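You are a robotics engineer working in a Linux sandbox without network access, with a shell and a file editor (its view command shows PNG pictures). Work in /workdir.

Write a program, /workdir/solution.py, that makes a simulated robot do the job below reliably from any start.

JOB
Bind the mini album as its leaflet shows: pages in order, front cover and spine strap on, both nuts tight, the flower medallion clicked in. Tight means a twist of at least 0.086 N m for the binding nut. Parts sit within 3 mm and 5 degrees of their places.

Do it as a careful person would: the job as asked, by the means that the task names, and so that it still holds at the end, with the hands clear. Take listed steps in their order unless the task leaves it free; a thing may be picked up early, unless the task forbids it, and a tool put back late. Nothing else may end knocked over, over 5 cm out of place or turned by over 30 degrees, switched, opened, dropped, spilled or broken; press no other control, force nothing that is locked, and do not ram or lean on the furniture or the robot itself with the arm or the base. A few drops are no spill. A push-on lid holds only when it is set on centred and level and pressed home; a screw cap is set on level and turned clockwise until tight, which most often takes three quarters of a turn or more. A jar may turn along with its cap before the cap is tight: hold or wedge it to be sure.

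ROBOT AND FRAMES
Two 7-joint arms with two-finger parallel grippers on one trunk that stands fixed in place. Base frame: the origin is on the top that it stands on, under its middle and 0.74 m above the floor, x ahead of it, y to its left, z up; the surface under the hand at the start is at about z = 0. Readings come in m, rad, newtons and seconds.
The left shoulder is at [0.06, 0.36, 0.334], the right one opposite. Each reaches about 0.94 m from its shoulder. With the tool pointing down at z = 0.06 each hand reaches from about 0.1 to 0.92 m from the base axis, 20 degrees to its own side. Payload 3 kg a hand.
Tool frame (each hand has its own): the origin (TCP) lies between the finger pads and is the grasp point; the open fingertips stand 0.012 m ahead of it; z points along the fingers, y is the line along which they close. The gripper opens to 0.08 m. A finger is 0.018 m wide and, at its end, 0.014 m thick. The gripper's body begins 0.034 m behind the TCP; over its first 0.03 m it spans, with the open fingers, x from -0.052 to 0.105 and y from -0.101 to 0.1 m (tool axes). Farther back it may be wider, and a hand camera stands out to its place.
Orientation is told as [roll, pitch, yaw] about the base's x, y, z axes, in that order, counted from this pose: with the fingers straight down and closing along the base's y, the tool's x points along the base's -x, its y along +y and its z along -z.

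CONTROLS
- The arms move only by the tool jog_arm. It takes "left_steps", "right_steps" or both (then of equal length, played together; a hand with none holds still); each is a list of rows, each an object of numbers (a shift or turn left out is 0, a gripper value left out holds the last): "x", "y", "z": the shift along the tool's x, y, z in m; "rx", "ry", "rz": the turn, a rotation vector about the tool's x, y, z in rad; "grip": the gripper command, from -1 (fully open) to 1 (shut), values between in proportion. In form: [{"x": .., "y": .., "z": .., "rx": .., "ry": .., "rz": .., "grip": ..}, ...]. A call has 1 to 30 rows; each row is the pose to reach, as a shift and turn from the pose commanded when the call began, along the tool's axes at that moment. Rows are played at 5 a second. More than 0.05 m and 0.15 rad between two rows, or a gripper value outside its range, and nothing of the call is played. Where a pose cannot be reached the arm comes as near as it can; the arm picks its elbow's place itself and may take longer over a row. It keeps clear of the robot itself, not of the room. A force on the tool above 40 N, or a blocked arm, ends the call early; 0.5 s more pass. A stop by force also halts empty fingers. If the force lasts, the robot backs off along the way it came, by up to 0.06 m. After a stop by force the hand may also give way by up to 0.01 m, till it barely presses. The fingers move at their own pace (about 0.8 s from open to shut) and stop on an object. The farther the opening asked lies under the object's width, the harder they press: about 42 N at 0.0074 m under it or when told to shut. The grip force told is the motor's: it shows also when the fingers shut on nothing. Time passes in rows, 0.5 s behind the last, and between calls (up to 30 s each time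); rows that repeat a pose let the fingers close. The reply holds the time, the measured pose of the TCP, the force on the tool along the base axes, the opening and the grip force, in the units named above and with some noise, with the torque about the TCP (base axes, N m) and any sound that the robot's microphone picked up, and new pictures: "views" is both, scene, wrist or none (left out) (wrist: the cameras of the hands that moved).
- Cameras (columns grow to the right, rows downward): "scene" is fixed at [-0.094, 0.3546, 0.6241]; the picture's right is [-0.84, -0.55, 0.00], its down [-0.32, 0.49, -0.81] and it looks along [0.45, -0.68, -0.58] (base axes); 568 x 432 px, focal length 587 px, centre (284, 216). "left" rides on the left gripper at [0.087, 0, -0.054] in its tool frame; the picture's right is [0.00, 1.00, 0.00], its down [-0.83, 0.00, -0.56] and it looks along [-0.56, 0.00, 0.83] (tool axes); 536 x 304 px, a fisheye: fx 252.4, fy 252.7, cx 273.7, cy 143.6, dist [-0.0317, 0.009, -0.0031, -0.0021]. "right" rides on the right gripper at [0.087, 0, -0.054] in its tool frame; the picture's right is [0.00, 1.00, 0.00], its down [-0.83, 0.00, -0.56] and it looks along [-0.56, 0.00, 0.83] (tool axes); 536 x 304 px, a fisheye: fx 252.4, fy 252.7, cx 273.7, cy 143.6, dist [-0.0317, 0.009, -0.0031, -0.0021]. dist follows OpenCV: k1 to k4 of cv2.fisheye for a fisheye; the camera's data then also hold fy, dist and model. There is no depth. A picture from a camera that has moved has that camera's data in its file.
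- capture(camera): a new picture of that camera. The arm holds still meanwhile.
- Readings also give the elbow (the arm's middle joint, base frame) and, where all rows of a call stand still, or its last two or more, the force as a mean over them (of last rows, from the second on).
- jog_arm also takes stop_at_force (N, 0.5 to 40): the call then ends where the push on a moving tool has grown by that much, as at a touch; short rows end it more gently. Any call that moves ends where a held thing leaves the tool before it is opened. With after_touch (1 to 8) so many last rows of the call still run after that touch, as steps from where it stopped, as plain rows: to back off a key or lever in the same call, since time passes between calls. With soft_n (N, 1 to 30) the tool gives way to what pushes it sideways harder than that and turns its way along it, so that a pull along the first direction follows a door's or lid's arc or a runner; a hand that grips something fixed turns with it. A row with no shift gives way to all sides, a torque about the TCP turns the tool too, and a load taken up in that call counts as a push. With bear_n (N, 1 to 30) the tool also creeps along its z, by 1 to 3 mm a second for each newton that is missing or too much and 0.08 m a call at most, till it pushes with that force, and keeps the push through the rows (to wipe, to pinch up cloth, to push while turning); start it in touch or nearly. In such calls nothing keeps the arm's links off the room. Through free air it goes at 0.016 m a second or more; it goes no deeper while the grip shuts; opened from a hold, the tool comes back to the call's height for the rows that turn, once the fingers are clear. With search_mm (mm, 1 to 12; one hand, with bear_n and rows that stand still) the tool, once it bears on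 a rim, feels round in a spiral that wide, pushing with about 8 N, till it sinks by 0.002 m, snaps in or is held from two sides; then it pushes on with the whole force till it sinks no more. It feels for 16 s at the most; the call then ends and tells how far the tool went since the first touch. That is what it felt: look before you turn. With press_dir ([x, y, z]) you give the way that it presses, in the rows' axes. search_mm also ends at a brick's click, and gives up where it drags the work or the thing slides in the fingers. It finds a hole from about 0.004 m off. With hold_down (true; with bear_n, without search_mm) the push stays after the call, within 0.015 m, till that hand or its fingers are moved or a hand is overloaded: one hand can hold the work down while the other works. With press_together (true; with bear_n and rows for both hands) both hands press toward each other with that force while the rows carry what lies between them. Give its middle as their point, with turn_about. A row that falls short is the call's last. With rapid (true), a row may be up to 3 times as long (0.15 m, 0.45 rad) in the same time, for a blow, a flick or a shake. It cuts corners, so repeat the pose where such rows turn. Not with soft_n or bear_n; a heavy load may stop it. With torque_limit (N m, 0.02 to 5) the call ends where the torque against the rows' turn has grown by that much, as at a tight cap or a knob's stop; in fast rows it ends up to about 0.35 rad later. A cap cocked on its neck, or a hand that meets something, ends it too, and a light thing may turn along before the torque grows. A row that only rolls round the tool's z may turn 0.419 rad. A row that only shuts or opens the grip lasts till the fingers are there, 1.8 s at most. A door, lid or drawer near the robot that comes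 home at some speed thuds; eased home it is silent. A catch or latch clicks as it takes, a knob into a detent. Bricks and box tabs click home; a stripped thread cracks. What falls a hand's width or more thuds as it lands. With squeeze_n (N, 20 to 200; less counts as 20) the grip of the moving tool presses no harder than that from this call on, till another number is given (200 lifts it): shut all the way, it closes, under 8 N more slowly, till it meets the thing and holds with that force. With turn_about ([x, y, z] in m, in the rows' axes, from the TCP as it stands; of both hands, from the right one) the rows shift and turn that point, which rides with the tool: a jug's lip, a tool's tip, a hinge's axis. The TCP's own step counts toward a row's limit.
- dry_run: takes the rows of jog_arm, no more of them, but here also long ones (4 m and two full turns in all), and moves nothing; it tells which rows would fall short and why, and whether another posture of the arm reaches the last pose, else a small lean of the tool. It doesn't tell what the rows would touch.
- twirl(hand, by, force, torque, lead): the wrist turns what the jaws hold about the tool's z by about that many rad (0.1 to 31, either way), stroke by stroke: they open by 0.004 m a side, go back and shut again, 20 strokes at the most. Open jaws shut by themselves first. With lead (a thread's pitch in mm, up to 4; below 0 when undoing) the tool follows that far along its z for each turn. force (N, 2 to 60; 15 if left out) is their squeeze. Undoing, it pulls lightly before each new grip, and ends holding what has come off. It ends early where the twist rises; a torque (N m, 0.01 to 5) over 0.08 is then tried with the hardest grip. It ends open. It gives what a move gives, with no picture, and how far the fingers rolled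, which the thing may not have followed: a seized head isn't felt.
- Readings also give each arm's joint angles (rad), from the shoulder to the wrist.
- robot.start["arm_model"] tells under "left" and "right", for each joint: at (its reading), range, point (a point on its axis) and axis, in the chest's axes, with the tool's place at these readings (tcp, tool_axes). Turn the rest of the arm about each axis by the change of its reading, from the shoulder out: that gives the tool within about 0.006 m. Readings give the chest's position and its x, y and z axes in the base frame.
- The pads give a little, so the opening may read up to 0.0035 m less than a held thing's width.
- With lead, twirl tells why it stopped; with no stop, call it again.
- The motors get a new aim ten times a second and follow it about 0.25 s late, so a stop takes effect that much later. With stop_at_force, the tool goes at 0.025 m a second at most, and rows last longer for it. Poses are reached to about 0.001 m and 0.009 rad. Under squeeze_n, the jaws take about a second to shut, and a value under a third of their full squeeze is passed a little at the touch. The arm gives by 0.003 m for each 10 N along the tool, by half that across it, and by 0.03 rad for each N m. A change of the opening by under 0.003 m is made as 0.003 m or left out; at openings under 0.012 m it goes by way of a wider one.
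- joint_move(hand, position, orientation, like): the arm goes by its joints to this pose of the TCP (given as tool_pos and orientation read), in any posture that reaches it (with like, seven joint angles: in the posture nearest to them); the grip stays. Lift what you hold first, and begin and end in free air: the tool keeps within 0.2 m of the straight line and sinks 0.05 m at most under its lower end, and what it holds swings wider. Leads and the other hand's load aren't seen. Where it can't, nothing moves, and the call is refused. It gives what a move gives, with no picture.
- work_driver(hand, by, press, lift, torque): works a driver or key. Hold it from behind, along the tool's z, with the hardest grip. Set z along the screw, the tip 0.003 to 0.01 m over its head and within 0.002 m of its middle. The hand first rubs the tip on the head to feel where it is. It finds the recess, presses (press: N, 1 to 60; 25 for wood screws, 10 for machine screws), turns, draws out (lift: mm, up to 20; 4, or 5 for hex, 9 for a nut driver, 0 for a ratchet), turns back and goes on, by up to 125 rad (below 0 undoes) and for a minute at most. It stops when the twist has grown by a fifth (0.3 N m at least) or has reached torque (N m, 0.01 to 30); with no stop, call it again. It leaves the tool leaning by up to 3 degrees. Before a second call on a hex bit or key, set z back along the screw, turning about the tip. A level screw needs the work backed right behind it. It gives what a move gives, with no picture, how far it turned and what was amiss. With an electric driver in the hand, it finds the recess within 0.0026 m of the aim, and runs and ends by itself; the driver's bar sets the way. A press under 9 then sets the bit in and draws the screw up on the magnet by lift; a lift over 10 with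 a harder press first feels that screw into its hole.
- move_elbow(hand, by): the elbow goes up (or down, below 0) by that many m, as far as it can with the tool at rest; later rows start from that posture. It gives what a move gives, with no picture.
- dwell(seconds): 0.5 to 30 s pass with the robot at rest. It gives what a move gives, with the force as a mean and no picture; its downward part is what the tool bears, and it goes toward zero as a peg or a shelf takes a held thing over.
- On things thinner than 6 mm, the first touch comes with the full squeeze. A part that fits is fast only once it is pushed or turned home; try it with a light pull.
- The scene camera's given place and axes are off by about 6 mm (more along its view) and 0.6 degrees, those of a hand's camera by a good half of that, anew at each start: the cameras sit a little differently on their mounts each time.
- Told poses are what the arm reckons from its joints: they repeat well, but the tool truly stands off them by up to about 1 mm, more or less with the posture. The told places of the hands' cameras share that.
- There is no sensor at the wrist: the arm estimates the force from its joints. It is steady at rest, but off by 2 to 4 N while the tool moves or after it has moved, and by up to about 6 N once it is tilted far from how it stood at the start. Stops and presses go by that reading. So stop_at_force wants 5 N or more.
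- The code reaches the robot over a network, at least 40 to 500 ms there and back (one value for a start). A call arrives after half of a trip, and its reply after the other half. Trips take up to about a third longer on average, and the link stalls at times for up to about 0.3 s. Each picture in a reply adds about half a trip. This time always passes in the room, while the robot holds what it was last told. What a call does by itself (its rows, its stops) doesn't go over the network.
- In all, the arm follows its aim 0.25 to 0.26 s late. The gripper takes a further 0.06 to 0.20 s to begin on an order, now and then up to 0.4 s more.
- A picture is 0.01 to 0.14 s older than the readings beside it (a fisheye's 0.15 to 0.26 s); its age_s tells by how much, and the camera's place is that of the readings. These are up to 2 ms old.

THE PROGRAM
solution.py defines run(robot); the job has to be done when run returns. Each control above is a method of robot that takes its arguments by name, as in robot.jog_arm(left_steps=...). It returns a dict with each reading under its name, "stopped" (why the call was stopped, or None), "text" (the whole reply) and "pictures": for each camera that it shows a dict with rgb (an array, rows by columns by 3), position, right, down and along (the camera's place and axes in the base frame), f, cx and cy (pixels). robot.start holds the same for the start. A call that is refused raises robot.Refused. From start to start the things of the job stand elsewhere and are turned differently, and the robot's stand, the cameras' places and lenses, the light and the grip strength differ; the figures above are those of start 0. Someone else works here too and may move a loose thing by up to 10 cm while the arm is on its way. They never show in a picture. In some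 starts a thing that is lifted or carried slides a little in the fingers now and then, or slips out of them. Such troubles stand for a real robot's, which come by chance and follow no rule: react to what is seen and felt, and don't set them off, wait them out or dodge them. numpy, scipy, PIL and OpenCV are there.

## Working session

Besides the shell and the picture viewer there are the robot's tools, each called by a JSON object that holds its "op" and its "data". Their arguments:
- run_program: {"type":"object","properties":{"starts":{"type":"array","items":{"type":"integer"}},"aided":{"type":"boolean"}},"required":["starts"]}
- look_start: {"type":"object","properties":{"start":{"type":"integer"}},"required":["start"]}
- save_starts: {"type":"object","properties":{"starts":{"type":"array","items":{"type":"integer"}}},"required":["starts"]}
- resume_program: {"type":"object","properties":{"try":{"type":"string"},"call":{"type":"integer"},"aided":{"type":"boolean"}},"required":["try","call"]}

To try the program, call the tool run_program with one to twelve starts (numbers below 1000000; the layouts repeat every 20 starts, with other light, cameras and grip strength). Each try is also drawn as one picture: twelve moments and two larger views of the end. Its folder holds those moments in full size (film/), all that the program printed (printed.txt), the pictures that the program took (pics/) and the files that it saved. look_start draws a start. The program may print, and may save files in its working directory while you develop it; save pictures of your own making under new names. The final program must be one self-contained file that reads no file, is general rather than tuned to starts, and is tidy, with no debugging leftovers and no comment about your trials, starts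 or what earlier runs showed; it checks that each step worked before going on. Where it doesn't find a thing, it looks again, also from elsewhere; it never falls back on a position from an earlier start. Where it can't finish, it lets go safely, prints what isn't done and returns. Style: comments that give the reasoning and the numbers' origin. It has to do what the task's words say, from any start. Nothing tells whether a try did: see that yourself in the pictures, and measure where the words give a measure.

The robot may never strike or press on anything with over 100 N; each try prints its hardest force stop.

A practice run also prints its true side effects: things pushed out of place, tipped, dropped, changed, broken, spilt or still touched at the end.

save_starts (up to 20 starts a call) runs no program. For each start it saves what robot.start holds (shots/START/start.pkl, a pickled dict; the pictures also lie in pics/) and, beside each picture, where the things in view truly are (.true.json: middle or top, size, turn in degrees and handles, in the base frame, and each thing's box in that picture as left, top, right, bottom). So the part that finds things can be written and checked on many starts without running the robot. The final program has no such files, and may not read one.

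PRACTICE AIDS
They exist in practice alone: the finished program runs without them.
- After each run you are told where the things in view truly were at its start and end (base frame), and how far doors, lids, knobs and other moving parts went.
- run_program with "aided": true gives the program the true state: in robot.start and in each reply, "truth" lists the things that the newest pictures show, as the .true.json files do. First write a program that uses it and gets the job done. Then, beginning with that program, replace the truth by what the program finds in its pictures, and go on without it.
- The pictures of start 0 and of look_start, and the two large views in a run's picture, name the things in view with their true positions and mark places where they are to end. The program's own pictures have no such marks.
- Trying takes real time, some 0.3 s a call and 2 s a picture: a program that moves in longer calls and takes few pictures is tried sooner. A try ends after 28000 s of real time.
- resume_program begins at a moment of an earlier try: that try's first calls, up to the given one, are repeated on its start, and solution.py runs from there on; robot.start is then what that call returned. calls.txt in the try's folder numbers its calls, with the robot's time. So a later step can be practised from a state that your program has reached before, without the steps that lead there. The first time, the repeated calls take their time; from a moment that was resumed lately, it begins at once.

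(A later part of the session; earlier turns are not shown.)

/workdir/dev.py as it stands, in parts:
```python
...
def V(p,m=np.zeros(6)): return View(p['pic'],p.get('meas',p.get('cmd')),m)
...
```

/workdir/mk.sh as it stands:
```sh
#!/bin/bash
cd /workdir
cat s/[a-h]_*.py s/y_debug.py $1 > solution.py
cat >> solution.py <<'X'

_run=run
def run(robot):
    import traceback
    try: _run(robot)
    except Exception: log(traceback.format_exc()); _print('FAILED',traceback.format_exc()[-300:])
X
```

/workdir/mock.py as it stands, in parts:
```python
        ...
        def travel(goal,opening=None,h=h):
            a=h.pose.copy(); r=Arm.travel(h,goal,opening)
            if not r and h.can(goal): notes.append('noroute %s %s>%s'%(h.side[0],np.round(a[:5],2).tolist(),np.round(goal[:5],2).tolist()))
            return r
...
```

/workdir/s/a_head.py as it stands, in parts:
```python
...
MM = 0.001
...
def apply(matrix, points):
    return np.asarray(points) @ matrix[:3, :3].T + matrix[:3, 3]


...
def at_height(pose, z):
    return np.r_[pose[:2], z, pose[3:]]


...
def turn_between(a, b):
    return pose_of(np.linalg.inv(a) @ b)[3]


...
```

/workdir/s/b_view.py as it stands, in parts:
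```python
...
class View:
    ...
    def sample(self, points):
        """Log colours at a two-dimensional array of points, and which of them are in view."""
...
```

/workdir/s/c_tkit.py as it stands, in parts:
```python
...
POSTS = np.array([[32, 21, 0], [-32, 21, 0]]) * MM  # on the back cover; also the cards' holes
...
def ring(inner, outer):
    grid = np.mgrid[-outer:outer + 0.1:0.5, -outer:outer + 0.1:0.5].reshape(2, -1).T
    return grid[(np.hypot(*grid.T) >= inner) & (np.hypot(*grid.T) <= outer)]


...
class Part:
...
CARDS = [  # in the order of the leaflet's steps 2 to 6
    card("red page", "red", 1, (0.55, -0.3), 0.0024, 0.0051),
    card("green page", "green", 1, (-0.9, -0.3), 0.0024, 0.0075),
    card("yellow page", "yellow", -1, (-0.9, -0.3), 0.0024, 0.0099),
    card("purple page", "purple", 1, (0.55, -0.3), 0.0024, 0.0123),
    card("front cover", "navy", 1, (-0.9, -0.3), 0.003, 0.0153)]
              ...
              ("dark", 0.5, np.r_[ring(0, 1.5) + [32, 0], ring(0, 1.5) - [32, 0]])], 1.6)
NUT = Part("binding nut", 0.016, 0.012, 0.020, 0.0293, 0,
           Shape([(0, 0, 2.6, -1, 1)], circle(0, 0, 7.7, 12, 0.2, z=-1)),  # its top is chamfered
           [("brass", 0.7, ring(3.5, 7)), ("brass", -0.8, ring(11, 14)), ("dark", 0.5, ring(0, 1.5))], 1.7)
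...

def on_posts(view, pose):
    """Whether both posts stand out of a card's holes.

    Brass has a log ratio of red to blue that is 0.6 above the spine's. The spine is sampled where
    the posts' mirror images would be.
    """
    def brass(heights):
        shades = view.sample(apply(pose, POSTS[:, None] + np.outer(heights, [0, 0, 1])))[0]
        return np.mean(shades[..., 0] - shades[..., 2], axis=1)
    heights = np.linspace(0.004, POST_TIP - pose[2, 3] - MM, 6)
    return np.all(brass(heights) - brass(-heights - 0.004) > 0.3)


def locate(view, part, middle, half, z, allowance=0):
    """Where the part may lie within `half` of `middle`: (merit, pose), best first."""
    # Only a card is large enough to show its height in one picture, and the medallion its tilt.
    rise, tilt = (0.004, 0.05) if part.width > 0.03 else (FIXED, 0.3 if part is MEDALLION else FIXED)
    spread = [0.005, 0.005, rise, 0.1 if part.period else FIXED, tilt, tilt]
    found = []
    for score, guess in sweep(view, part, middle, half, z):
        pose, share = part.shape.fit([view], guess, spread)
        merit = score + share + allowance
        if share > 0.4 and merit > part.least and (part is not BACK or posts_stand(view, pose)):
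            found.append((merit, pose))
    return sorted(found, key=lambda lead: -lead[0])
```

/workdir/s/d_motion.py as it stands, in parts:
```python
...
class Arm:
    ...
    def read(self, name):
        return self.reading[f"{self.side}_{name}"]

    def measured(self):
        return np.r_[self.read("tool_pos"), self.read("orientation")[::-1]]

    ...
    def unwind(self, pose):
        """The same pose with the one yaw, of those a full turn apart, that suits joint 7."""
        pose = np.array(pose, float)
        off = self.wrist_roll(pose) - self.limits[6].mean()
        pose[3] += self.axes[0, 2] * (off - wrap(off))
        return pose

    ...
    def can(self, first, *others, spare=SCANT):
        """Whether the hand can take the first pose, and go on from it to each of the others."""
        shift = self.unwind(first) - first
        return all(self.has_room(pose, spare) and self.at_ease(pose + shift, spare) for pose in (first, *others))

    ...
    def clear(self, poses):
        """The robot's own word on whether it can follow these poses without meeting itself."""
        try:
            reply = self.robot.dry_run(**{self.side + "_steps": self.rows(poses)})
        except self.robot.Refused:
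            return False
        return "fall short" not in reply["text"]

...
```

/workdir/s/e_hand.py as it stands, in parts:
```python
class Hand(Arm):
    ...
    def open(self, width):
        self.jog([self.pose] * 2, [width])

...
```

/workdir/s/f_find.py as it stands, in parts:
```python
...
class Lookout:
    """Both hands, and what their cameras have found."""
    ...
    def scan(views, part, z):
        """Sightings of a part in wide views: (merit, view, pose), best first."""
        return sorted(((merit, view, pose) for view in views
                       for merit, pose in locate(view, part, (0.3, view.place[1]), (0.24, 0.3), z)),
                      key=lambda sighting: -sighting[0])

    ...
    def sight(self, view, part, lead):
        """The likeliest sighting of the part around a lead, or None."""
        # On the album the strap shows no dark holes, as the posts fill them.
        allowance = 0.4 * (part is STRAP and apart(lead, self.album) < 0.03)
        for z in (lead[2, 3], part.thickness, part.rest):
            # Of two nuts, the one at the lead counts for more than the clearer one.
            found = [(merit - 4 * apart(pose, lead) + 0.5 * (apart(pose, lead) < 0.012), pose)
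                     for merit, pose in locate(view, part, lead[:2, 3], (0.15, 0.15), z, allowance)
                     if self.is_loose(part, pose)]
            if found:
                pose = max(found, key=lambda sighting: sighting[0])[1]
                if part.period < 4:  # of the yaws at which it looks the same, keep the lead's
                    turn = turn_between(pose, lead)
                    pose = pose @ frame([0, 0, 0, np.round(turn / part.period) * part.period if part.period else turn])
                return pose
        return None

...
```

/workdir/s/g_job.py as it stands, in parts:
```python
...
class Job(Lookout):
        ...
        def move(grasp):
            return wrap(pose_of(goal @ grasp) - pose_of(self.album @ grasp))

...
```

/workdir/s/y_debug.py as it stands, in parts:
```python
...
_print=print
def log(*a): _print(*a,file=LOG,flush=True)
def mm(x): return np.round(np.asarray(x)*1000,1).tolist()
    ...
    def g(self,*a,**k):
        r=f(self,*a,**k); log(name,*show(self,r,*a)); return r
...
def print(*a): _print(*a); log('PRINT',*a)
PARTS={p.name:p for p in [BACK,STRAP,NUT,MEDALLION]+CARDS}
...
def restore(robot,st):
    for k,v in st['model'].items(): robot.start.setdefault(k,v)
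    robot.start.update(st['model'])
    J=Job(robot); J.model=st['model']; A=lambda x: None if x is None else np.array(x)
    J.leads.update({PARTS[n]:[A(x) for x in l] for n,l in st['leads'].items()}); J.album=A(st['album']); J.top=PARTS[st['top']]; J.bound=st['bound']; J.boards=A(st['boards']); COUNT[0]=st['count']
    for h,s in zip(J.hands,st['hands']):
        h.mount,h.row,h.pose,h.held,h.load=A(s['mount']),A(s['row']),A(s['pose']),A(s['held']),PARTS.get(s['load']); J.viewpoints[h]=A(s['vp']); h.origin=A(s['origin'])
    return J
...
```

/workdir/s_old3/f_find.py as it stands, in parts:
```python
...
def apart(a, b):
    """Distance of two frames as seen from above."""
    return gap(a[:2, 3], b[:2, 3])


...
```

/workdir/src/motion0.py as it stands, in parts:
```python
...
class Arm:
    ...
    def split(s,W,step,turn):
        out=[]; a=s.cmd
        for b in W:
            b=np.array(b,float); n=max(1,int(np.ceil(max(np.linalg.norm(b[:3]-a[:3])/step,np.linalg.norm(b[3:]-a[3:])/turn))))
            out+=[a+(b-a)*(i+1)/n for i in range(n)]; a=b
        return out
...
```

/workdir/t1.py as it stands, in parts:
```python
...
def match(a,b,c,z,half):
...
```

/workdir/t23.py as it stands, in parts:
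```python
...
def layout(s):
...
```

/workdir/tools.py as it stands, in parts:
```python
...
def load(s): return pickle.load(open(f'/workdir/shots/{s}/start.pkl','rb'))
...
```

```bash
cd /workdir && for s in 103 107; do awk '/CHECKPOINT front/{f=1} /CHECKPOINT strap/{f=0} f' runs/045_start$s/log.txt | grep -E "see_load|JOG|PRINT|shut|close_in" | sed 's/spine strap//; s/(.T., /T/; s/the force on the tool changed by as mu.* \[\(.*\)\] \[\(.*\)\] \[\(.*\)\] \[\]/\1 | \2 | \3/' | cut -c1-190 | head -17; echo; done
```

```text
close_in  ('left', [3141.6, 0.0], [303.4, 81.4, 17.9, 3019.9, -0.0, 0.0], T[303.0, 81.0, 21.0], -122, 0, [16.0, 25.0]))
shut [303.2, 81.8, 30.8, -126.0, 2.0, -8.0] 0.0072 26.5 [-0.2, 0.6, 1.7]
see_load  held [0.6, 0.3, -13.2, -0.0, -2.0, 8.0] at [303.8, 81.9, 17.6, -126.0, 0.0, -0.0] share 1.00 T[303.0, 81.0, 21.0], -122, 0, [16.0, 25.0])
see_load  held [0.6, 0.3, -13.1, -0.0, -2.0, 8.0] at [325.0, -15.3, 51.2, -398.0, 2.0, 3.0] share 1.00 T[324.0, -16.0, 54.0], -401, 0, [49.0, 59.0])
see_load  held [0.6, 0.3, -13.4, -0.0, -2.0, 8.0] at [279.5, -71.6, 41.6, -396.0, 2.0, -8.0] share 1.00 T[278.0, -72.0, 45.0], -401, 0, [40.0, 49.0])
see_load  held [0.6, 0.3, -13.4, -2.6, -309.2, 8.4] at [279.9, -71.8, 21.4, -397.3, -305.2, 4.2] share 0.89 T[279.0, -73.0, 24.0], -401, 0, [20.0, 29.0])
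  JOG False row 4 (left hand): 283.6, -73.1, 33.8, -409.6, 311.7, -7.0 | 283.8, -73.0, 40.3, -395.0, 302.0, -7.0 | -0.2, 0.8, 1.5
see_load  held [0.6, 0.3, -13.4, -0.2, -28.6, 8.0] at [280.9, -71.5, 27.8, -403.0, 284.4, 1.0] share 0.83 T[281.0, -72.0, 31.0], -401, 15, [15.0, 47.0])
see_load  held [0.6, 0.3, -13.4, -0.4, -46.7, 8.0] at [279.1, -72.9, 20.6, -400.0, -18.7, -1.0] share 0.78 T[278.0, -73.0, 24.0], -401, 1, [18.0, 30.0])
see_load  held [0.6, 0.3, -13.4, 0.8, 99.9, 8.0] at [279.3, -72.8, 18.1, -400.1, 127.9, -1.0] share 0.94 T[278.0, -73.0, 21.0], -401, 1, [16.0, 27.0])
see_load  held [0.6, 0.3, -13.4, -0.5, -58.8, 8.0] at [278.9, -72.7, 18.0, -399.9, -30.8, -1.0] share 0.94 T[278.0, -73.0, 21.0], -401, 1, [16.0, 27.0])
  JOG False row 5 (left hand): 279.3, -73.1, 30.7, -394.6, 18.4, -4.0 | 279.3, -73.3, 33.2, -400.0, 30.0, -9.0 | 0.4, 2.0, 3.3
see_load  held [0.6, 0.3, -13.4, -0.3, -34.4, 8.0] at [279.4, -73.2, 19.8, -400.0, -4.4, -1.0] share 0.72 T[279.0, -74.0, 23.0], -401, 1, [18.0, 29.0])
see_load  held [0.6, 0.3, -13.4, -0.3, -33.1, 8.0] at [279.5, -73.7, 19.4, -400.0, -0.1, -1.0] share 0.83 T[279.0, -74.0, 23.0], -401, 1, [18.0, 28.0])
PRINT A step did not work out: the  sticks on the posts
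close_in  ('left', [0.0, 0.0], [303.2, 81.7, 17.8, -126.1, 0.0, -0.0], T[303.0, 81.0, 21.0], -122, 0, [16.0, 25.0]))
shut [303.4, 81.4, 30.7, -131.0, -7.0, 2.0] 0.0072 23.9 [0.0, 0.6, 0.9]

close_in  ('left', [3141.6, 0.0], [213.9, 71.1, 17.8, 2516.3, -0.0, 0.0], T[214.0, 70.0, 21.0], -628, 0, [16.0, 25.0]))
shut [214.3, 70.9, 31.7, -630.0, 2.0, -4.0] 0.0069 26.9 [-0.5, 0.5, 1.1]
see_load  held [-0.2, 0.7, -14.1, -0.0, -2.0, 4.0] at [214.5, 71.6, 17.6, -630.0, 0.0, -0.0] share 0.94 T[215.0, 71.0, 21.0], -628, 0, [16.0, 25.0])
see_load  held [-0.2, 0.7, -13.8, -0.0, -2.0, 4.0] at [254.4, -31.4, 52.0, -53.0, -7.0, 6.0] share 0.89 T[255.0, -32.0, 55.0], -52, 0, [50.0, 60.0])
see_load  held [-0.2, 0.7, -13.6, -0.0, -2.0, 4.0] at [230.8, -100.1, 43.4, -51.0, -4.0, 1.0] share 0.89 T[231.0, -101.0, 46.0], -52, 0, [42.0, 51.0])
see_load  held [-0.2, 0.7, -13.6, 0.0, 11.4, 4.0] at [231.1, -100.9, 21.3, -44.1, 13.4, -8.0] share 0.89 T[232.0, -102.0, 24.0], -35, 1, [19.0, 28.0])
see_load  held [-0.2, 0.7, -13.6, 0.0, 8.3, 4.0] at [231.5, -101.4, 19.8, -44.1, 10.3, -8.0] share 0.72 T[232.0, -102.0, 22.0], -35, 1, [18.0, 27.0])
see_load  held [-0.2, 0.7, -13.6, 0.0, 9.5, 4.0] at [231.4, -100.9, 18.8, -44.1, 11.5, -8.0] share 0.89 T[232.0, -102.0, 21.0], -35, 1, [17.0, 26.0])
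see_load  held [-0.2, 0.7, -13.6, 0.0, 8.9, 4.0] at [231.4, -101.1, 18.5, -44.1, 10.9, -8.0] share 0.89 T[232.0, -102.0, 21.0], -35, 1, [16.0, 26.0])
see_load  held [-0.2, 0.7, -13.6, 0.0, 8.4, 4.0] at [231.1, -100.8, 18.6, -44.1, 10.4, -8.0] share 0.94 T[232.0, -102.0, 21.0], -35, 1, [17.0, 26.0])
PRINT A step did not work out: the  sticks on the posts
close_in  ('left', [0.0, 0.0], [214.1, 71.6, 17.7, -637.0, 0.0, -0.0], T[214.0, 71.0, 21.0], -628, 0, [16.0, 25.0]))
shut [214.8, 72.1, 30.2, -637.0, 0.0, 4.0] 0.0071 34.9 [-0.4, 1.3, 1.9]
see_load  held [-0.3, 0.6, -12.3, 0.0, -0.0, -4.0] at [214.8, 72.8, 17.9, -637.0, -0.0, -0.0] share 1.00 T[215.0, 72.0, 21.0], -628, 0, [16.0, 25.0])
see_load  held [-0.3, 0.6, -12.4, 0.0, -0.0, -4.0] at [254.3, -31.0, 53.5, -52.0, -5.0, -2.0] share 0.94 T[255.0, -32.0, 56.0], -52, 0, [52.0, 61.0])
see_load  held [-0.3, 0.6, -12.3, 0.0, -0.0, -4.0] at [231.2, -100.0, 43.6, -52.0, -5.0, -2.0] share 1.00 T[232.0, -101.0, 46.0], -52, 0, [42.0, 51.0])
see_load  held [-0.3, 0.6, -12.3, -0.0, 11.4, -4.0] at [231.5, -101.2, 21.0, -45.0, 6.4, -2.0] share 0.78 T[232.0, -102.0, 24.0], -52, 0, [19.0, 28.0])
```

```bash
cd /workdir && cat > t33.py <<'X'
import re,glob,numpy as np,sys
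for d in sorted(glob.glob('runs/038_*')+glob.glob('runs/04[0345]_*')) if len(sys.argv)<2 else sorted(glob.glob('runs/%s_*'%sys.argv[1])):
    out=''; 
    for l in open(d+'/log.txt'):
        m=re.match(r'see_load (.*) held (\[.*?\]) at (\[.*?\])',l)
        if l.startswith('shut'): first=1
        if m:
            at=eval(m.group(3)); 
            if first: out+=' |'+m.group(1).split()[m.group(1).split()[1] not in('page','cover')][:3]; first=0
            elif at[2]<38: out+=' %.1f'%at[2]+('/%.0f'%(at[4]/10) if abs(at[4])>30 else '')
        if 'JOG False' in l: out+='!'
    print(d[5:],out[:260])
X
python t33.py | sed 's/_start/:/'
```

```text
Traceback (most recent call last):
  File "/workdir/t33.py", line 9, in <module>
    if first: out+=' |'+m.group(1).split()[m.group(1).split()[1] not in('page','cover')][:3]; first=0
       ^^^^^
NameError: name 'first' is not defined. Did you mean: 'list'?
```

```bash
cd /workdir && sed -i "s/if l.startswith('shut'): first=1/if l.startswith('close_in'): first=1/" t33.py && python t33.py | sed 's/_start/:/; s/|nut.*//'
```

```text
038:0  |red |red |red |red |red |red |red
038:12  |red 21.1 15.3 |gre 21.5 15.0 |yel 21.6 15.0 |pur 22.3 16.7 |fro 22.2 18.9 |str 21.3 18.5 
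038:13  |red 21.9 14.4 |gre 22.1 14.5 |yel 21.4 14.6 |pur! 26.8 21.6 15.7 |fro 22.1 18.1 |str 21.7! 19.6/-9! 19.6! 19.7 17.5 
038:14  |red |red |red |red |red |red |red
038:15  |red 21.4 13.7 |gre 21.2! 19.3/-4! 20.0 14.3 |yel 22.1 14.0 |pur 20.9 17.0 |fro 21.3 17.7 |str 20.6 17.8 
038:16  |red 21.1! 18.7/-6 14.1/-6 |gre 21.4 15.0 |yel 21.1 14.6 |pur 21.3 15.8 |fro 21.8 19.0 |str 20.6 17.6 
038:19  |red 22.0 15.1 |gre 21.0! 20.0 14.2 |yel 21.2 14.2 |pur 21.4 15.7 |fro 21.9 18.5 |str 21.4!!!!!!! |str 21.3! 20.3/10 17.8 
038:2  |red 21.4 13.0 |gre 21.3 13.5 |yel 21.4 12.7 |pur 21.2 15.6 |fro 22.1 18.2 |str 21.8! 20.0 17.6 
038:30  |red 21.3 15.4 |gre 21.4 14.6 |yel 21.6 14.1 |pur 21.7 15.8 |fro 22.1 17.4 |str 21.4 17.6 
038:4  |red 21.8 13.8 |gre 21.4! 20.0! 20.1 14.6 |yel 21.5 14.6 |pur 21.8! 20.0 15.4 |fro 22.1 18.4 |str 21.2/-11 21.6/10 21.5 17.5 
038:6  |red 22.1 13.5 |gre 22.1 14.5 |yel 21.0 13.8 |pur 21.4 15.1 |fro 22.2 17.9 |str 20.8 17.8/-4 17.8/-4 17.8 
038:9  |red!! |red 21.6 3.6!!!!!!
040:19  |red 21.9 14.5 |gre 21.1/-6 13.7/-6 |yel 21.2 13.3 |pur 21.6 16.0 |fro! 26.1 22.2 18.8 |str 20.9 17.3/-4 
043:14  |red 21.6 12.9 |gre 21.0 13.9 |yel 21.8 12.8 |pur 21.3 15.2 |fro 21.7! 20.5 17.3 |str 21.3 18.3/-10 17.8!!!!!!!!!!!!!!!
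044:14  |red 21.9 11.7 |gre 21.4! 19.2 |yel 22.0! 19.9 12.7 |yel |yel |yel! |yel! |yel! |yel |yel |yel! |yel!
044:5  |red 21.4 14.0 |gre 21.7 14.6 |yel 21.8 13.8 |pur 21.0! 19.9 16.4 |fro 21.8 18.3 |str 20.8 17.5! 
045:100 !!!!!!!!!!
045:101  |red 21.8 13.1 |gre 21.1 14.8 |yel 21.3! 19.6 15.1 |pur 21.9 14.9 |fro 22.6 18.5 |str 20.4 17.4/-5 17.5/-5 17.3/-27 17.3/-27! |str 20.7/3 17.0 
045:102  |red! |red 21.2 14.4 |gre 21.4 14.9 |yel 21.5 14.8 |pur 21.5 16.2 |fro 21.8 18.1 |str 20.6 17.5 
045:103  |red 22.3 13.9 |gre 21.5 14.5 |yel 21.8! 20.5! 20.3 13.9 |pur 22.0 16.1 |fro 21.4 18.2 |str 21.4/-31! 27.8/28 20.6 18.1/13 18.0/-3! 19.8 19.4 |str 21.2 17.5 
045:107  |red 21.4 13.7 |gre 21.4 15.1 |yel 21.3! 17.7/6 14.9/6 |pur 21.4 16.0 |fro 22.4 19.0 |str 21.3 19.8 18.8 18.5 18.6 |str 21.0 19.5 18.4 
045:108  |red! |red 21.3! 20.3 14.7 |gre 21.2 15.0 |yel 21.7 13.2 |pur 20.7 16.5 |fro 22.3 18.2 |str 21.2 17.8! 
045:109  |red 21.1 14.6 |gre 22.2 15.0 |yel 20.8 13.9 |pur! |pur!
045:111  |red 21.5 13.8 |gre 21.0 14.4 |yel 21.1 13.3 |pur 21.0 15.7 |fro 22.1 17.7 |str 20.4 17.1 
045:113  |red 21.7! 20.4 11.2 |gre 22.2 14.3 |yel! |yel 21.1! 20.1 13.3 |pur 36.8/4 21.3! 20.0 13.5 |fro 21.9 19.4/4! 20.7 17.2 |str 20.8 18.6 18.0 
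045:114  |red 22.3 14.3 |gre 21.0 14.2 |yel 21.2 14.3/-8 |pur 21.2 16.4 |fro 22.4 18.9 |str! |str 21.1 17.6/27 17.0/28 16.8/27 18.8/28! 
045:117  |red 21.2 14.9 |gre 22.1! 20.2 14.0 |yel 21.6! 19.3/-3 15.0/-3 |pur 21.7 15.6 |fro 21.6 19.0 |str 21.1 19.2 18.0 
045:119 !!!!!!!!
```

```bash
cd /workdir && F() { grep -v "see_swing\|^sight\|^triang\|SWING right \[400\|SWING left \[400" | sed 's/binding nut/nut/; s/spine strap/strap/; s/(.T., /T/; s/the force on the tool changed by as mu[^[]*//; s/ open / o/; s/Mz [^ ]* //; s/A step did not work out//' | cut -c1-175; }; awk '/CHECKPOINT nut1/{f=1} f' runs/045_start114/log.txt | F | head -32; echo; awk '/CHECKPOINT front/{f=1} f' runs/045_start117/log.txt | F | grep -B3 -A1 "missed" | head -20
```

```text
CHECKPOINT nut1 1005.6
put_in None
  SWING right [297.9, -573.9, 170.0, 0.0, 0.0, 0.0] q3 0.019
  v128 t1017 right [223.2, -506.8, 66.7, -4.0, 550.0, -4.0] q3 0.28 o0.03 F [0.4, -0.6, 0.8] g 0.0
  v129 t1021 right [222.9, -456.5, 66.6, -4.0, 550.0, -4.0] q3 0.36 o0.03 F [0.2, -1.0, 0.5] g 0.2
close_in nut ('right', [0.0, 550.0], [223.2, -505.6, 19.9, -0.0, -0.0, -0.0], T[223.0, -507.0, 14.0], -1780, 0, [8.0, 20.0]))
shut [222.9, -505.2, 26.4, 2.0, 546.0, 2.0] 0.015 20.9 [1.6, 0.3, 1.1]
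  v130 t1032 right [222.9, -505.2, 26.4, 2.0, 546.0, 2.0] q3 0.20 o0.015 F [1.5, 0.4, 1.3] g 20.8
see_load nut held [3.7, 0.9, -5.4, 1.2, -546.0, -2.3] at [223.2, -504.3, 19.9, 2.0, -0.0, -0.0] share 1.00 T[223.0, -505.0, 14.0], -1798, 0, [8.0, 20.0])
  SWING right [368.7, -275.7, 170.0, -52.2, 0.0, 0.0] q3 0.009
  v131 t1043 right [348.3, -281.4, 65.1, -52.0, 0.0, -2.0] q3 0.01 o0.015 F [1.0, -0.3, 0.4] g 20.4
see_album [328.0, -278.1, -1611.1] share 0.72 T[328.0, -279.0, 12.0], -1606, 0, [0.0, 24.0])
see_load nut held [-1.2, 0.9, 2.5, 1.2, -546.0, -2.3] at [347.2, -280.4, 67.6, -49.6, -546.0, -4.7] share 0.89 T[355.0, -282.0, 54.0], -1885, 31, [44.0, 64.0])
  v132 t1049 right [349.9, -247.8, 49.1, -40.0, 546.0, 3.0] q3 0.08 o0.015 F [0.1, -0.5, 0.8] g 20.2
see_load nut held [-3.5, 1.0, 6.3, 1.2, -546.0, -2.3] at [350.3, -246.9, 56.3, -40.5, 0.0, 0.9] share 0.89 T[350.0, -248.0, 36.0], -1833, 0, [31.0, 42.0])
  JOG False row 2 (right hand): [349.9, -247.9, 38.8, -40.3, 546.0, 2.0] [350.1, -247.8, 40.5, -40.0, 546.0, 3.0] [0.2, -0.1, 2.2] []
PRINT : the hand met something on its way down
  JOG False row 8 (right hand): [222.9, -506.6, 13.6, 2.0, 546.0, 2.0] [222.4, -506.3, 48.7, 0.0, 547.0, 5.0] [-0.2, -0.3, 1.5] []
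  SWING right [367.8, -272.5, 170.0, 0.0, 0.0, 0.0] q3 -0.005
  v133 t1069 right [347.3, -278.3, 65.5, -2.0, -2.0, 0.0] q3 -0.00 o0.03 F [-0.2, -0.2, 0.9] g 0.1
  SWING left [348.0, -278.1, 170.0, 0.0, 0.0, 0.0] q3 0.014
  v134 t1082 left [347.8, -278.4, 65.1, -3.0, -4.0, 2.0] q3 0.02 o0.0298 F [0.4, -0.5, 0.1] g 0.3
  SWING left [350.0, -250.0, 180.0, 0.0, 150.0, 0.0] q3 0.014
  v135 t1087 left [350.2, -250.3, 179.9, 0.0, 150.0, 0.0] q3 0.01 o0.08 F [0.1, -0.3, -0.8] g 0.1
  SWING left [290.0, -270.0, 200.0, 0.0, 500.0, 0.0] q3 0.028
  v136 t1092 left [290.0, -270.1, 200.1, -1.0, 499.0, -4.0] q3 0.03 o0.08 F [0.3, -0.5, -2.2] g 0.0
  SWING left [290.0, -150.0, 190.0, -1500.0, 200.0, 0.0] q3 0.047
  v137 t1098 left [290.1, -150.1, 189.9, -1501.0, 201.0, 2.0] q3 0.05 o0.08 F [1.1, -1.2, -1.6] g 0.0
  SWING left [280.0, -100.0, 200.0, 0.0, 500.0, 0.0] q3 -0.024
  v138 t1103 left [280.2, -100.3, 200.2, -4.0, 503.0, -2.0] q3 -0.02 o0.08 F [1.2, -1.2, -1.2] g 0.0
  SWING left [220.0, -120.0, 190.0, -2700.0, 200.0, 0.0] q3 0.152
  v139 t1110 left [219.9, -120.5, 190.0, -2702.0, 202.0, -3.0] q3 0.15 o0.08 F [0.4, -1.0, -1.5] g 0.0

  v050 t421 left [196.7, 55.5, 71.1, -241.0, -2.0, -4.0] q3 0.14 o0.021 F [-0.7, 0.4, -0.4] g 0.1
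close_in strap ('left', [3141.6, 0.0], [185.5, 7.1, 16.9, 2899.0, 0.0, 0.0], T[184.0, 7.0, 21.0], -244, 0, [16.0, 25.0]))
shut [186.1, 7.5, 29.9, -246.0, -2.0, -3.0] 0.012 18.0 [-1.6, 1.1, -0.6]
PRINT : the fingers missed the strap
  v051 t440 left [303.6, -133.6, 65.6, 2.0, 0.0, 2.0] q3 0.08 o0.025 F [-0.1, 0.4, -0.3] g 0.0
--
  v118 t841 left [299.9, -174.2, 65.1, 0.0, 2.0, 2.0] q3 0.01 o0.03 F [-0.3, 0.5, -0.1] g 0.0
close_in nut ('left', [0.0, 0.0], [299.4, -223.0, 20.6, -0.0, -0.0, 0.0], T[300.0, -224.0, 14.0], 2932, 0, [8.0, 20.0]))
shut [299.6, -222.8, 24.1, 0.0, -4.0, -2.0] 0.0 25.2 [-0.3, 0.7, 1.1]
PRINT : the fingers missed the nut
  v119 t860 left [302.3, -134.2, 65.1, 0.0, -4.0, -2.0] q3 0.01 o0.03 F [-1.3, 0.5, -0.2] g 0.0
```

```bash
cd /workdir && cat > F.sh <<'X'
#!/bin/bash
# F.sh run checkpoint : compact log from a checkpoint on
awk -v c="CHECKPOINT $2" 'index($0,c){f=1} f' /workdir/runs/$1/log.txt | grep -v "see_swing\|^triang\|SWING right \[400\|SWING left \[400\|^put_in" | sed -E 's/binding nut/nut/; s/spine strap/strap/; s/flower medallion/medal/; s/\(.T., /T/; s/the force on the tool changed by as mu[^[]*//; s/ open / o/; s/Mz [^ ]* //; s/A step did not work out//; s/\.0\b//g; s/, /,/g; s/ hand\)//; s/ F \[[^]]*\] g.*//' | cut -c1-${3:-160}
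X
chmod +x F.sh; ./F.sh 045_start117 nut1 | grep -v "^sight" | sed -n 2,12p; echo; ./F.sh 045_start108 strap | grep -v "^sight\|  v[0-9]" | sed -n 2,4p;  ./F.sh 045_start108 nut1 | sed -n 2,32p
```

```text
  v117 t838 left [300,-223.7,65.2,-2,2,2] q3 0.01 o0.03
  v118 t841 left [299.9,-174.2,65.1,0,2,2] q3 0.01 o0.03
close_in nut ('left',[0,0],[299.4,-223,20.6,-0,-0,0],T[300,-224,14],2932,0,[8,20]))
shut [299.6,-222.8,24.1,0,-4,-2] 0 25.2 [-0.3,0.7,1.1]
PRINT : the fingers missed the nut
  v119 t860 left [302.3,-134.2,65.1,0,-4,-2] q3 0.01 o0.03
see_album [279.4,-133.7,44.2] share 0.72 T[279,-135,12],52,0,[0,24])
  v120 t863 left [299.3,-222.8,64.8,0,-4,-2] q3 0.01 o0.03
  v121 t866 left [275.3,-242.1,65,0,-4,-2] q3 0.02 o0.03
  v122 t870 left [274.7,-191.4,65.2,0,-4,-2] q3 0.02 o0.03
close_in nut ('left',[0,0],[275.9,-242.1,19.4,0,-0,-0],T[275,-242,14],2950,0,[8,20]))

close_in nut ('left',[-1570.8,-250],[149.7,-233.5,19.5,0,0,-0],T[150,-233,14],1728,0,[8,20]))
  JOG False row 5 (left: [150.1,-233.3,24.5,-1568.2,-255,-1] [149.4,-233.5,30,-1571,-257,-12] [-0.1,1.1,1.8] []
PRINT : the fingers have no room round the nut
  v140 t989 left [132,-203.9,65.6,-1304,-246,-2] q3 0.15 o0.0302
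sight nut [123.2,-247.9,20,0,-0,-0]
close_in nut False
  v141 t994 left [207,-62,72.6,114,-2,2] q3 0.02 o0.0302
sight nut False
  v142 t998 left [201.4,-12,72.9,114,-2,2] q3 0.02 o0.0302
sight nut False
  v143 t1001 left [212,-111.1,72.5,114,-2,2] q3 0.00 o0.0302
sight nut False
  v144 t1004 left [207,-62.2,122.5,114,-2,2] q3 0.00 o0.0302
sight nut False
close_in nut False
  SWING left [220,-120,190,-2700,200,0] q3 0.119
  v145 t1012 left [220,-120,189.8,-2698,202,0] q3 0.12 o0.0797
close_in nut False
close_in nut False
  SWING left [290,-150,190,-1500,200,0] q3 0.028
  v146 t1018 left [290.1,-150,190,-1501,199,4] q3 0.03 o0.0797
close_in nut False
close_in nut False
  SWING left [290,-270,200,0,500,0] q3 0
  v147 t1024 left [289.8,-269.9,200.2,0,505,0] q3 0.00 o0.0797
close_in nut False
close_in nut False
  SWING left [280,-100,200,0,500,0] q3 -0.024
  v148 t1029 left [280,-100,200.3,2,499,1] q3 -0.03 o0.0797
close_in nut False
close_in nut False
  SWING left [350,-250,180,0,150,0] q3 0.007
  v149 t1034 left [350,-249.9,180.1,-4,152,-2] q3 0.01 o0.0797
  SWING left [350,0,180,-0,150,0] q3 -0.047
```

```bash
cd /workdir && ./F.sh 045_start111 nut1 | sed -n 2,22p; grep -n -i "refus\|no way" runs/045_start111/calls.txt | head -3; python - <<'X'
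import pickle,glob
for f in sorted(glob.glob('/workdir/runs/045_start108/v*.pkl'))[:30]:
    p=pickle.load(open(f,'rb')); t=[t for t in p['truth'] if t['name']=='nut board']
    if t: print(t); break
X
```

```text
  NOTCLEAR left [217,-16,72.8,104.1,0,0] [169,-246.2,65.4,-1570.8,-250,0]
  v116 t832 left [169.2,-245.4,65.5,-1569,-251,0] q3 0.44 o0.0298
sight nut [193.1,-263.7,20,0,-0,-0]
  v117 t838 left [193.2,-263.5,65,2881,-253,0] q3 0.98 o0.0298
sight nut [193.7,-265.2,20,0,0,-0]
  v118 t841 left [205.9,-215.1,64.7,2881,-253,0] q3 1.00 o0.0298
sight nut [193.8,-264.6,20,0,0,-0]
close_in nut ('left',[2879.8,-250],[192.5,-264.9,19.1,0,0,-0],T[193,-265,14],35,0,[8,20]))
PRINT : the fingers have no room round the nut
  v119 t866 left [206.8,-69.8,79.2,4,7,0] q3 1.19 o0.0298
see_album [183,-71.5,-399.2] share 0.75 T[183,-72,12],-401,0,[0,24])
PRINT : the robot refuses a move: it found no way there; nothing moved
  v120 t872 left [205.5,-69.8,78.8,4,7,0] q3 1.18 o0.0298
see_album [182.9,-71.4,-398.8] share 0.75 T[183,-72,12],-401,0,[0,24])
PRINT : the robot refuses a move: it found no way there; nothing moved
  v121 t879 left [205.1,-69.3,79,4,7,0] q3 1.18 o0.0298
see_album [183,-71.3,-398.9] share 0.75 T[183,-72,12],-401,0,[0,24])
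PRINT : the robot refuses a move: it found no way there; nothing moved
  v122 t885 left [205.6,-69.9,79.5,4,7,0] q3 1.17 o0.0298
see_album [183,-71.5,-399.4] share 0.78 T[183,-72,12],-401,0,[0,24])
PRINT : the robot refuses a move: it found no way there; nothing moved
[{'name': 'nut board', 'centre': [0.132, -0.229, 0.004], 'size': [0.1, 0.07, 0.008], 'yaw': -92.0, 'tilt': 0, 'foot_top_z': [0.0, 0.008]}]
```

```bash
cd /workdir && cat res.py; grep -n " 86[0-9]\.\| 87[0-2]\." runs/045_start111/calls.txt | cut -c1-150 | head -14
```

```text
"""res.py RUN CHECKPOINT zscript : builds solution.py with the state embedded; prints the call to resume at"""
import sys,glob,json,subprocess,re
d=sorted(glob.glob('/workdir/runs/%s*'%sys.argv[1]))[0]
st=json.load(open(f'{d}/cp_{sys.argv[2]}.json'))
subprocess.run(['./mk.sh',sys.argv[3]])
open('/workdir/solution.py','a').write('\nSTATE=%r\n'%st)
L=[l for l in open(d+'/calls.txt') if 'dwell' in l]
def t(l): return float(l.split()[1])
print(d.split('/')[-1],st['time'],min(L,key=lambda l:abs(t(l)-st['time'])))
594:594 863.4 s jog_arm
595:595 865.0 s jog_arm
596:596 866.2 s dwell
597:597 866.3 s capture
598:598 868.0 s jog_arm
599:599 869.0 s jog_arm
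600:600 869.3 s dry_run
601:601 871.3 s jog_arm
602:602 872.5 s dwell
603:603 872.6 s capture
```

```bash
cd /workdir && cat > s/z_6.py <<'X'
def run(robot):
    for k,v in STATE['model'].items(): robot.start.setdefault(k,v)
    J=restore(robot,STATE); h=J.left
    def st(n): _print(n,mm(h.measured()),np.round(h.read('joint angles'),2).tolist(),h.read('elbow'),h.reading['stopped'])
    h.reading=robot.dwell(seconds=.5); h.pose=h.unwind(h.measured()); st('now'); _print(h.limits.tolist())
    for by in (0.3,0.05):
        try:
            h.reading=robot.move_elbow(hand='left',by=by); st('elbow'); _print([l for l in h.reading['text'].split('\n') if not l.startswith(('left','right','chest'))])
        except robot.Refused as e: _print('refused',e)
    # probe: nut close to the right arm's base
    h.pose=h.unwind(h.measured()); h.move(at_height(h.pose,.065)); 
    h.travel(np.array([.16,-.2,.065,-2.0,-.3,0])); st('near')
    for r in (.14,.13,.12,.11):
      for bearing in (.6,1.05):
        o=''
        for pitch in (-.25,-.35,-.45):
            p=np.r_[J.right.base+r*np.array([np.cos(bearing),np.sin(bearing)]),.025,bearing-np.pi,pitch,0]
            o+=' %s/%s'%(int(h.can(p)),int(h.clear([at_height(p,.065),p])))
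        _print(r,bearing,o)
X
python res.py 045_start111 nut1 s/z_6.py
```

```text
045_start111 825.3 567 825.3 s dwell
```

{"op": "resume_program", "data": {"try": "045_start111", "call": 597, "aided": true}}

```text
start 111: the program ran to its end; ended at 879 s after 30 calls; force stops 0; side effects: none; picture: runs/046_start111/film.png
truly, at the start (base frame, m): album back cover middle [0.187, -0.067, 0.012], turned -115.0 degrees; album page middle [0.36, -0.269, 0.017], turned -91.0 degrees; album page middle [0.368, 0.083, 0.017], turned -91.0 degrees; album page middle [0.362, -0.181, 0.017], turned -91.0 degrees; album page middle [0.366, -0.005, 0.017], turned -91.0 degrees; album front cover middle [0.364, -0.093, 0.018], turned -91.0 degrees; spine strap middle [0.165, 0.085, 0.021], turned -82.0 degrees; binding nut middle [0.168, -0.246, 0.014], turned -87.0 degrees; binding nut middle [0.195, -0.286, 0.014], turned 109.0 degrees; flower medallion middle [0.172, 0.035, 0.02], turned -82.0 degrees; album leaflet middle [0.558, -0.119, 0.133], turned -83.0 degrees; brush glue middle [0.395, 0.22, 0.068], turned -90.0 degrees; page board middle [0.364, -0.093, 0.008], turned -91.0 degrees; navy card back middle [0.402, 0.29, 0.019], turned -90.0 degrees; inked core middle [0.33, 0.22, 0.02], turned -90.0 degrees; right layer board middle [0.325, 0.255, 0.022], turned -90.0 degrees
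truly, at the end (base frame, m): album back cover middle [0.183, -0.072, 0.012], turned -113.0 degrees; album page middle [0.183, -0.072, 0.004], turned -114.0 degrees; album page middle [0.183, -0.072, 0.007], turned -113.0 degrees; album page middle [0.183, -0.072, 0.009], turned -113.0 degrees; album page middle [0.183, -0.071, 0.012], turned -113.0 degrees; album front cover middle [0.183, -0.072, 0.014], turned -113.0 degrees; spine strap middle [0.191, -0.052, 0.02], turned -113.0 degrees; binding nut middle [0.193, -0.265, 0.014], turned -88.0 degrees; binding nut middle [0.221, -0.065, 0.023], turned 107.0 degrees; flower medallion middle [0.172, 0.035, 0.02], turned -82.0 degrees; nut board middle [0.187, -0.262, 0.004], turned -71.0 degrees; page board middle [0.364, -0.093, 0.008], turned -91.0 degrees; trim board middle [0.169, 0.059, 0.008], turned -82.0 degrees; album leaflet middle [0.558, -0.119, 0.133], turned -83.0 degrees; glass cabochon middle [0.25, 0.22, 0.018], turned -90.0 degrees
now [206.7, -69.6, 79.5, 3.0, 7.0, 0.0] [-0.08, 0.77, 1.19, 2.44, -1.17, 0.77, 2.03] [0.307, 0.303, 0.54] None
[[-2.86234, 2.86234], [-1.72788, 1.72788], [-2.86234, 2.86234], [0.10472, 3.03687], [-2.86234, 2.86234], [-0.57596, 3.12414], [-3.64774, 2.07694]]
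elbow [207.3, -70.3, 79.6, 5.0, 9.0, 0.0] [0.65, 0.3, 0.52, 2.53, -0.38, 0.38, 1.52] [0.163, 0.229, 0.615] None
['time: 869.4']
elbow [206.9, -70.2, 79.5, 3.0, 7.0, 0.0] [0.65, 0.3, 0.52, 2.53, -0.39, 0.38, 1.52] [0.163, 0.229, 0.615] None
['time: 870.3']
near [160.0, -200.4, 64.8, -1998.0, -302.0, 1.0] [0.49, 0.73, 0.76, 2.21, -0.97, 0.29, -0.01] [0.259, 0.1899, 0.5299] None
0.14 0.6  0/0 1/1 0/1
0.14 1.05  0/0 1/1 0/1
0.13 0.6  0/0 0/0 0/0
0.13 1.05  0/0 0/0 0/0
0.12 0.6  0/0 0/0 0/0
0.12 1.05  0/0 0/0 0/0
0.11 0.6  0/0 0/0 0/0
0.11 1.05  0/0 0/0 0/0
```

```bash
cd /workdir && python - <<'X'
def sub(p,a,b):
    t=open(p).read(); assert t.count(a)==1,(p,a,t.count(a)); open(p,'w').write(t.replace(a,b))
sub('s/c_tkit.py','''def on_posts(view, pose):''','''def holes_show(view, pose):
    """How much less blue a card's holes are than its spine, be they empty or filled with brass.

    Half a turn on, the card's print looks much the same; the holes tell which way it lies.
    """
    inside, around = (view.sample(apply(pose, POSTS[:, None] + np.pad(ring(*radii) * MM, [(0, 0), (0, 1)])))[0]
                      for radii in ((0, 2), (5, 7)))
    return np.clip(np.median(around[..., 2], axis=1) - inside[..., 2].mean(1), 0, 0.5).min()


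def on_posts(view, pose):''')
X
cat > t31.py <<'X'
from dev import *
import pickle
D=pickle.load(open('/tmp/cards.pkl','rb')); PARTS={c.name:c for c in CARDS}
R=[]
for d,v,n,pose,p in D[::1]:
    part=PARTS[n]; view=V(p,p['mount'])
    f=locate(view,part,pose[:2,3],(.15,.15),pose[2,3])
    if not f: print('none',d,v,n); continue
    f=sorted([(m+holes_show(view,q),holes_show(view,q),q) for m,q in f],key=lambda x:-x[0])
    o=[x for x in f if abs(turn_between(x[2],f[0][2]))>2]
    R.append((f[0][0]-(o[0][0] if o else 0),f[0][1],o[0][1] if o else 0,d,v,n,abs(turn_between(pose,f[0][2]))>2))
for r in sorted(R)[:6]: print(np.round(r[:3],2),r[3:])
print(np.percentile([r[1] for r in R],[0,2,5,50]),np.percentile([r[2] for r in R],[50,95,100]))
X
python t31.py
```

```text
[0.47 0.5  0.19] ('045_start109', 'v043', 'purple page', np.False_)
[0.57 0.5  0.  ] ('045_start109', 'v061', 'purple page', np.True_)
[0.57 0.5  0.  ] ('045_start109', 'v046', 'purple page', np.False_)
[0.57 0.5  0.  ] ('045_start109', 'v151', 'purple page', np.False_)
[0.57 0.5  0.03] ('045_start101', 'v047', 'front cover', np.False_)
[0.58 0.5  0.  ] ('045_start109', 'v106', 'purple page', np.False_)
[0.09 0.48 0.5  0.5 ] [0.   0.08 0.19]
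```

```bash
cd /workdir && python - <<'X'
def sub(p,a,b):
    t=open(p).read(); assert t.count(a)==1,(p,a,t.count(a)); open(p,'w').write(t.replace(a,b))
sub('s/c_tkit.py','''        merit = score + share + allowance
''','''        merit = score + share + allowance + (holes_show(view, pose) - 0.3 if part in CARDS else 0)
''')
sub('s/f_find.py','''            found = [(merit - 4 * apart(pose, lead) + 0.5 * (apart(pose, lead) < 0.012), pose)''','''            found = [(merit - 4 * apart(pose, lead) + 0.5 * (part is NUT and apart(pose, lead) < 0.012), pose)''')
X
cat > t34.py <<'X'
from dev import *
import pickle,sys
from t23 import layout
for d in sorted(glob.glob('runs/045_*'))[int(sys.argv[1])::2]:
    J=layout(int(d.split('start')[1])%20); ps=[pickle.load(open(d+'/v%03d.pkl'%i,'rb')) for i in range(1,12)]; vs=[V(p) for p in ps]; o=''
    for c in CARDS:
        s=Lookout.scan(vs,c,c.rest); T=J.leads[c][0]
        good=[m for m,v,p in s if apart(p,T)<.012 and abs(turn_between(p,T))<.2]; bad=[m for m,v,p in s if not(apart(p,T)<.012 and abs(turn_between(p,T))<.2)]
        o+=' %s %d %.2f/%.2f'%(c.name[:3],sum(m>1.8 for m in good),max(good+[0]),max(bad+[0]))
    print(d[9:],o,flush=True)
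X
export OMP_NUM_THREADS=1; python t34.py 0 > /tmp/a.txt & python t34.py 1 > /tmp/b.txt; wait; cat /tmp/a.txt /tmp/b.txt
```

```text
start100  red 4 2.43/1.81 gre 7 2.43/2.01 yel 4 2.36/1.63 pur 8 2.39/1.66 fro 4 2.24/1.70
start102  red 8 2.52/1.84 gre 6 2.28/1.93 yel 10 2.43/1.67 pur 9 2.42/2.07 fro 9 2.24/1.75
start107  red 7 2.49/1.89 gre 6 2.39/2.17 yel 9 2.43/1.58 pur 9 2.46/2.13 fro 6 2.30/1.77
start109  red 7 2.48/1.86 gre 5 2.43/2.12 yel 9 2.41/1.62 pur 9 2.44/2.08 fro 7 2.13/1.82
start113  red 8 2.47/1.88 gre 7 2.38/2.04 yel 7 2.43/1.62 pur 8 2.44/2.16 fro 6 2.20/1.73
start117  red 5 2.46/1.85 gre 8 2.43/2.25 yel 7 2.43/1.66 pur 8 2.45/2.07 fro 6 2.31/1.85
start101  red 6 2.42/1.82 gre 6 2.36/2.03 yel 7 2.40/1.63 pur 8 2.41/2.05 fro 5 2.21/1.79
start103  red 5 2.41/1.87 gre 7 2.36/2.12 yel 7 2.43/1.57 pur 8 2.43/2.06 fro 5 2.27/1.76
start108  red 7 2.45/1.86 gre 8 2.38/2.15 yel 8 2.43/1.62 pur 9 2.42/2.05 fro 7 2.28/1.74
start111  red 8 2.48/1.88 gre 5 2.31/1.97 yel 9 2.42/1.61 pur 9 2.40/2.21 fro 6 2.14/1.75
start114  red 4 2.45/1.86 gre 9 2.46/2.06 yel 4 2.43/0.00 pur 7 2.46/1.62 fro 4 2.24/1.85
start119  red 8 2.48/1.83 gre 7 2.37/2.04 yel 8 2.42/1.61 pur 10 2.41/2.08 fro 9 2.24/1.58
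```

```bash
cd /workdir && ./F.sh 045_start101 strap 150 | grep -v "^sight\|  v[0-9]" | sed -n 2,22p | cut -c1-150; ./F.sh 045_start101 nut2 | grep -v "^sight\|  v[0-9]" | sed -n 2,22p | sed 's/see_load medal held//' | cut -c1-150
```

```text
close_in nut ('left',[-1832.6,-250],[207.2,-284.5,19,0,0,-0],T[207,-284,14],-2880,0,[8,20]))
shut [207.3,-284.3,23.8,-1838,-248,-5] 0.0154 19.8 [2.8,-1.6,0.4]
see_load nut held [-0.8,0.3,-4.5,1.3,248,5.2] at [207.5,-284.6,19.3,-1838,-0,-0] share 1.00 T[207,-284,14],-2880,0,[8,20])
see_album [265.1,-115.5,2914.2] share 0.91 T[265,-116,12],2915,0,[0,24])
see_load nut held [-0.8,0.3,-4.3,1.3,248,5.2] at [260.7,-134.9,60.2,-1790,250,4.1] share 0.89 T[261,-133,55],-2810,14,[47,63])
see_load nut held [-0.8,0.3,-4.4,1.3,248,5.2] at [229.7,-128.9,51.5,-1797.5,2,-5.8] share 1.00 T[229,-128,46],-2827,0,[40,52])
see_load nut held [-0.9,0.3,-4.6,1.3,248,5.2] at [229.1,-128.6,33.4,-1795.8,-2,1] share 0.89 T[229,-128,28],-2810,0,[22,34])
close_in nut ('left',[1832.6,0],[229,-128.8,33.4,-1795.8,0,0],T[229,-129,28],-2810,0,[23,34]))
see_album [264.9,-115.4,2901.6] share 0.84 T[265,-116,12],2915,0,[0,24])
turn_nut 0 7.7
close_in nut ('left',[-2879.8,0],[228.5,-127.6,29.1,2921.6,0,-0],T[229,-128,23],-3019,0,[18,29]))
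CHECKPOINT nut1 970
close_in nut ('left',[-1570.8,-250],[178.3,-248.9,19,0,0,-0],T[178,-249,14],3019,0,[8,20]))
shut [177.9,-249.3,24.6,-1574,-244,-2] 0.0152 19.4 [3.1,-2.5,1.4]
see_load nut held [-1.6,0.2,-5.2,0.5,244,2.1] at [178,-249.1,19.2,-1574,-0,-0] share 1.00 T[178,-249,14],3019,0,[8,20])
see_album [264.9,-114.7,2914.8] share 0.88 T[265,-114,12],2915,0,[0,24])
see_load nut held [-1.7,0.2,-5.2,0.5,244,2.1] at [265.4,-133.1,59.2,-1529.7,246,-3.1] share 1.00 T[265,-132,54],3054,14,[47,62])
see_load nut held [-1.7,0.2,-5.2,0.5,244,2.1] at [291.4,-142.6,50.8,-1528.7,3,-6.8] share 1.00 T[291,-142,46],3072,0,[40,51])
see_load nut held [-1.7,0.2,-5.3,0.5,244,2.1] at [291.5,-142.6,33.8,-1538.2,5,-4.9] share 1.00 T[291,-142,28],3054,0,[22,34])
close_in nut ('left',[1570.8,0],[284.2,-142.2,33.3,-1538.2,-0,0],T[284,-142,28],3037,0,[22,34]))
PRINT : the nut lies beside its place
close_in medal ('left',[-1309,0],[240.8,0.8,23,0.1,0,0],T[241,1,20],122,0,[13,27]))
shut [240.7,0.9,29.8,-1307,-2,0] 0.0251 18.4 [2.2,-0.7,1.7]
 [-0.3,-0.1,-6.5,0,2,-0] at [240.6,1.2,23.3,-1307,0,-0] share 0.91 T[241,1,20],122,0,[13,27])
see_album [263.3,-102.2,-289.1] share 0.78 T[258,-113,12],2862,0,[0,24])
 [-0.3,-0.1,-6.4,0,2,-0] at [258.7,-134.2,57.3,-1565,5,-4] share 0.81 T[259,-134,54],-140,0,[47,61])
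 [-0.3,-0,-6.2,0,2,-0] at [261.3,-109.9,41.1,-1592,6,-3] share 0.75 T[261,-110,38],-157,0,[31,44])
  JOG False row 4 (left: [261,-109.4,30.8,-1596.5,-0,5] [260.5,-109.8,32,-1592,4,-3] [3.3,-0.6,0.6] []
 [-0.3,-0,-6,0,2,-0] at [260.4,-109.6,26,-1592,6,-3] share 1.00 T[260,-109,22],-157,1,[16,29])
  JOG False row 4 (left: [260.8,-109.1,28.8,-1589.5,5,-7] [261,-109.5,32.1,-1595,-2,-1] [2,-1.2,1.4] []
 [-0.3,-0,-6.2,0,2,-0] at [261.1,-109.2,25.9,-1595,0,-1] share 1.00 T[261,-109,22],-175,1,[16,29])
  JOG False row 5 (left: [259.6,-111.1,30.2,-1598.5,-2,4] [260.3,-110.5,32,-1594,2,7] [1.4,0.4,2.3] []
 [-0.3,-0,-6.2,0,2,-0] at [260.2,-110.4,25.8,-1594,2,7] share 1.00 T[260,-110,22],-175,1,[16,29])
  JOG False row 4 (left: [263,-111,29.7,-1594.5,-2,5] [263.4,-110.4,31.8,-1594,0,7] [1.6,-3.3,0.9] []
 [-0.3,-0,-6.1,0,2,-0] at [262.4,-110.4,26,-1594,2,7] share 1.00 T[262,-110,22],-175,1,[16,29])
 [-0.3,-0,-6,0,2,-0] at [261,-112.4,25.9,-1599,3,-0] share 1.00 T[261,-112,22],-175,1,[15,29])
 [-0.3,-0,-6,0,2,-0] at [262.8,-109.1,25.9,-1599,-5,2] share 1.00 T[263,-109,22],-175,1,[16,29])
  JOG False row 5 (left: [260.2,-109.3,30.1,-1595.5,4,2] [259.7,-109.7,31.8,-1599,2,-2] [2.8,0,1.6] []
 [-0.3,-0,-5.9,0,2,-0] at [259.8,-109.4,25.9,-1599,4,-2] share 1.00 T[260,-109,22],-175,1,[15,29])
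PRINT : the medallion does not find its hole
  SWING left [283.3,-102.2,170,0,0,0] q3 0.038
see_album [257.6,-114.3,2852.2] share 0.75 T[258,-114,12],2862,0,[0,24])
```

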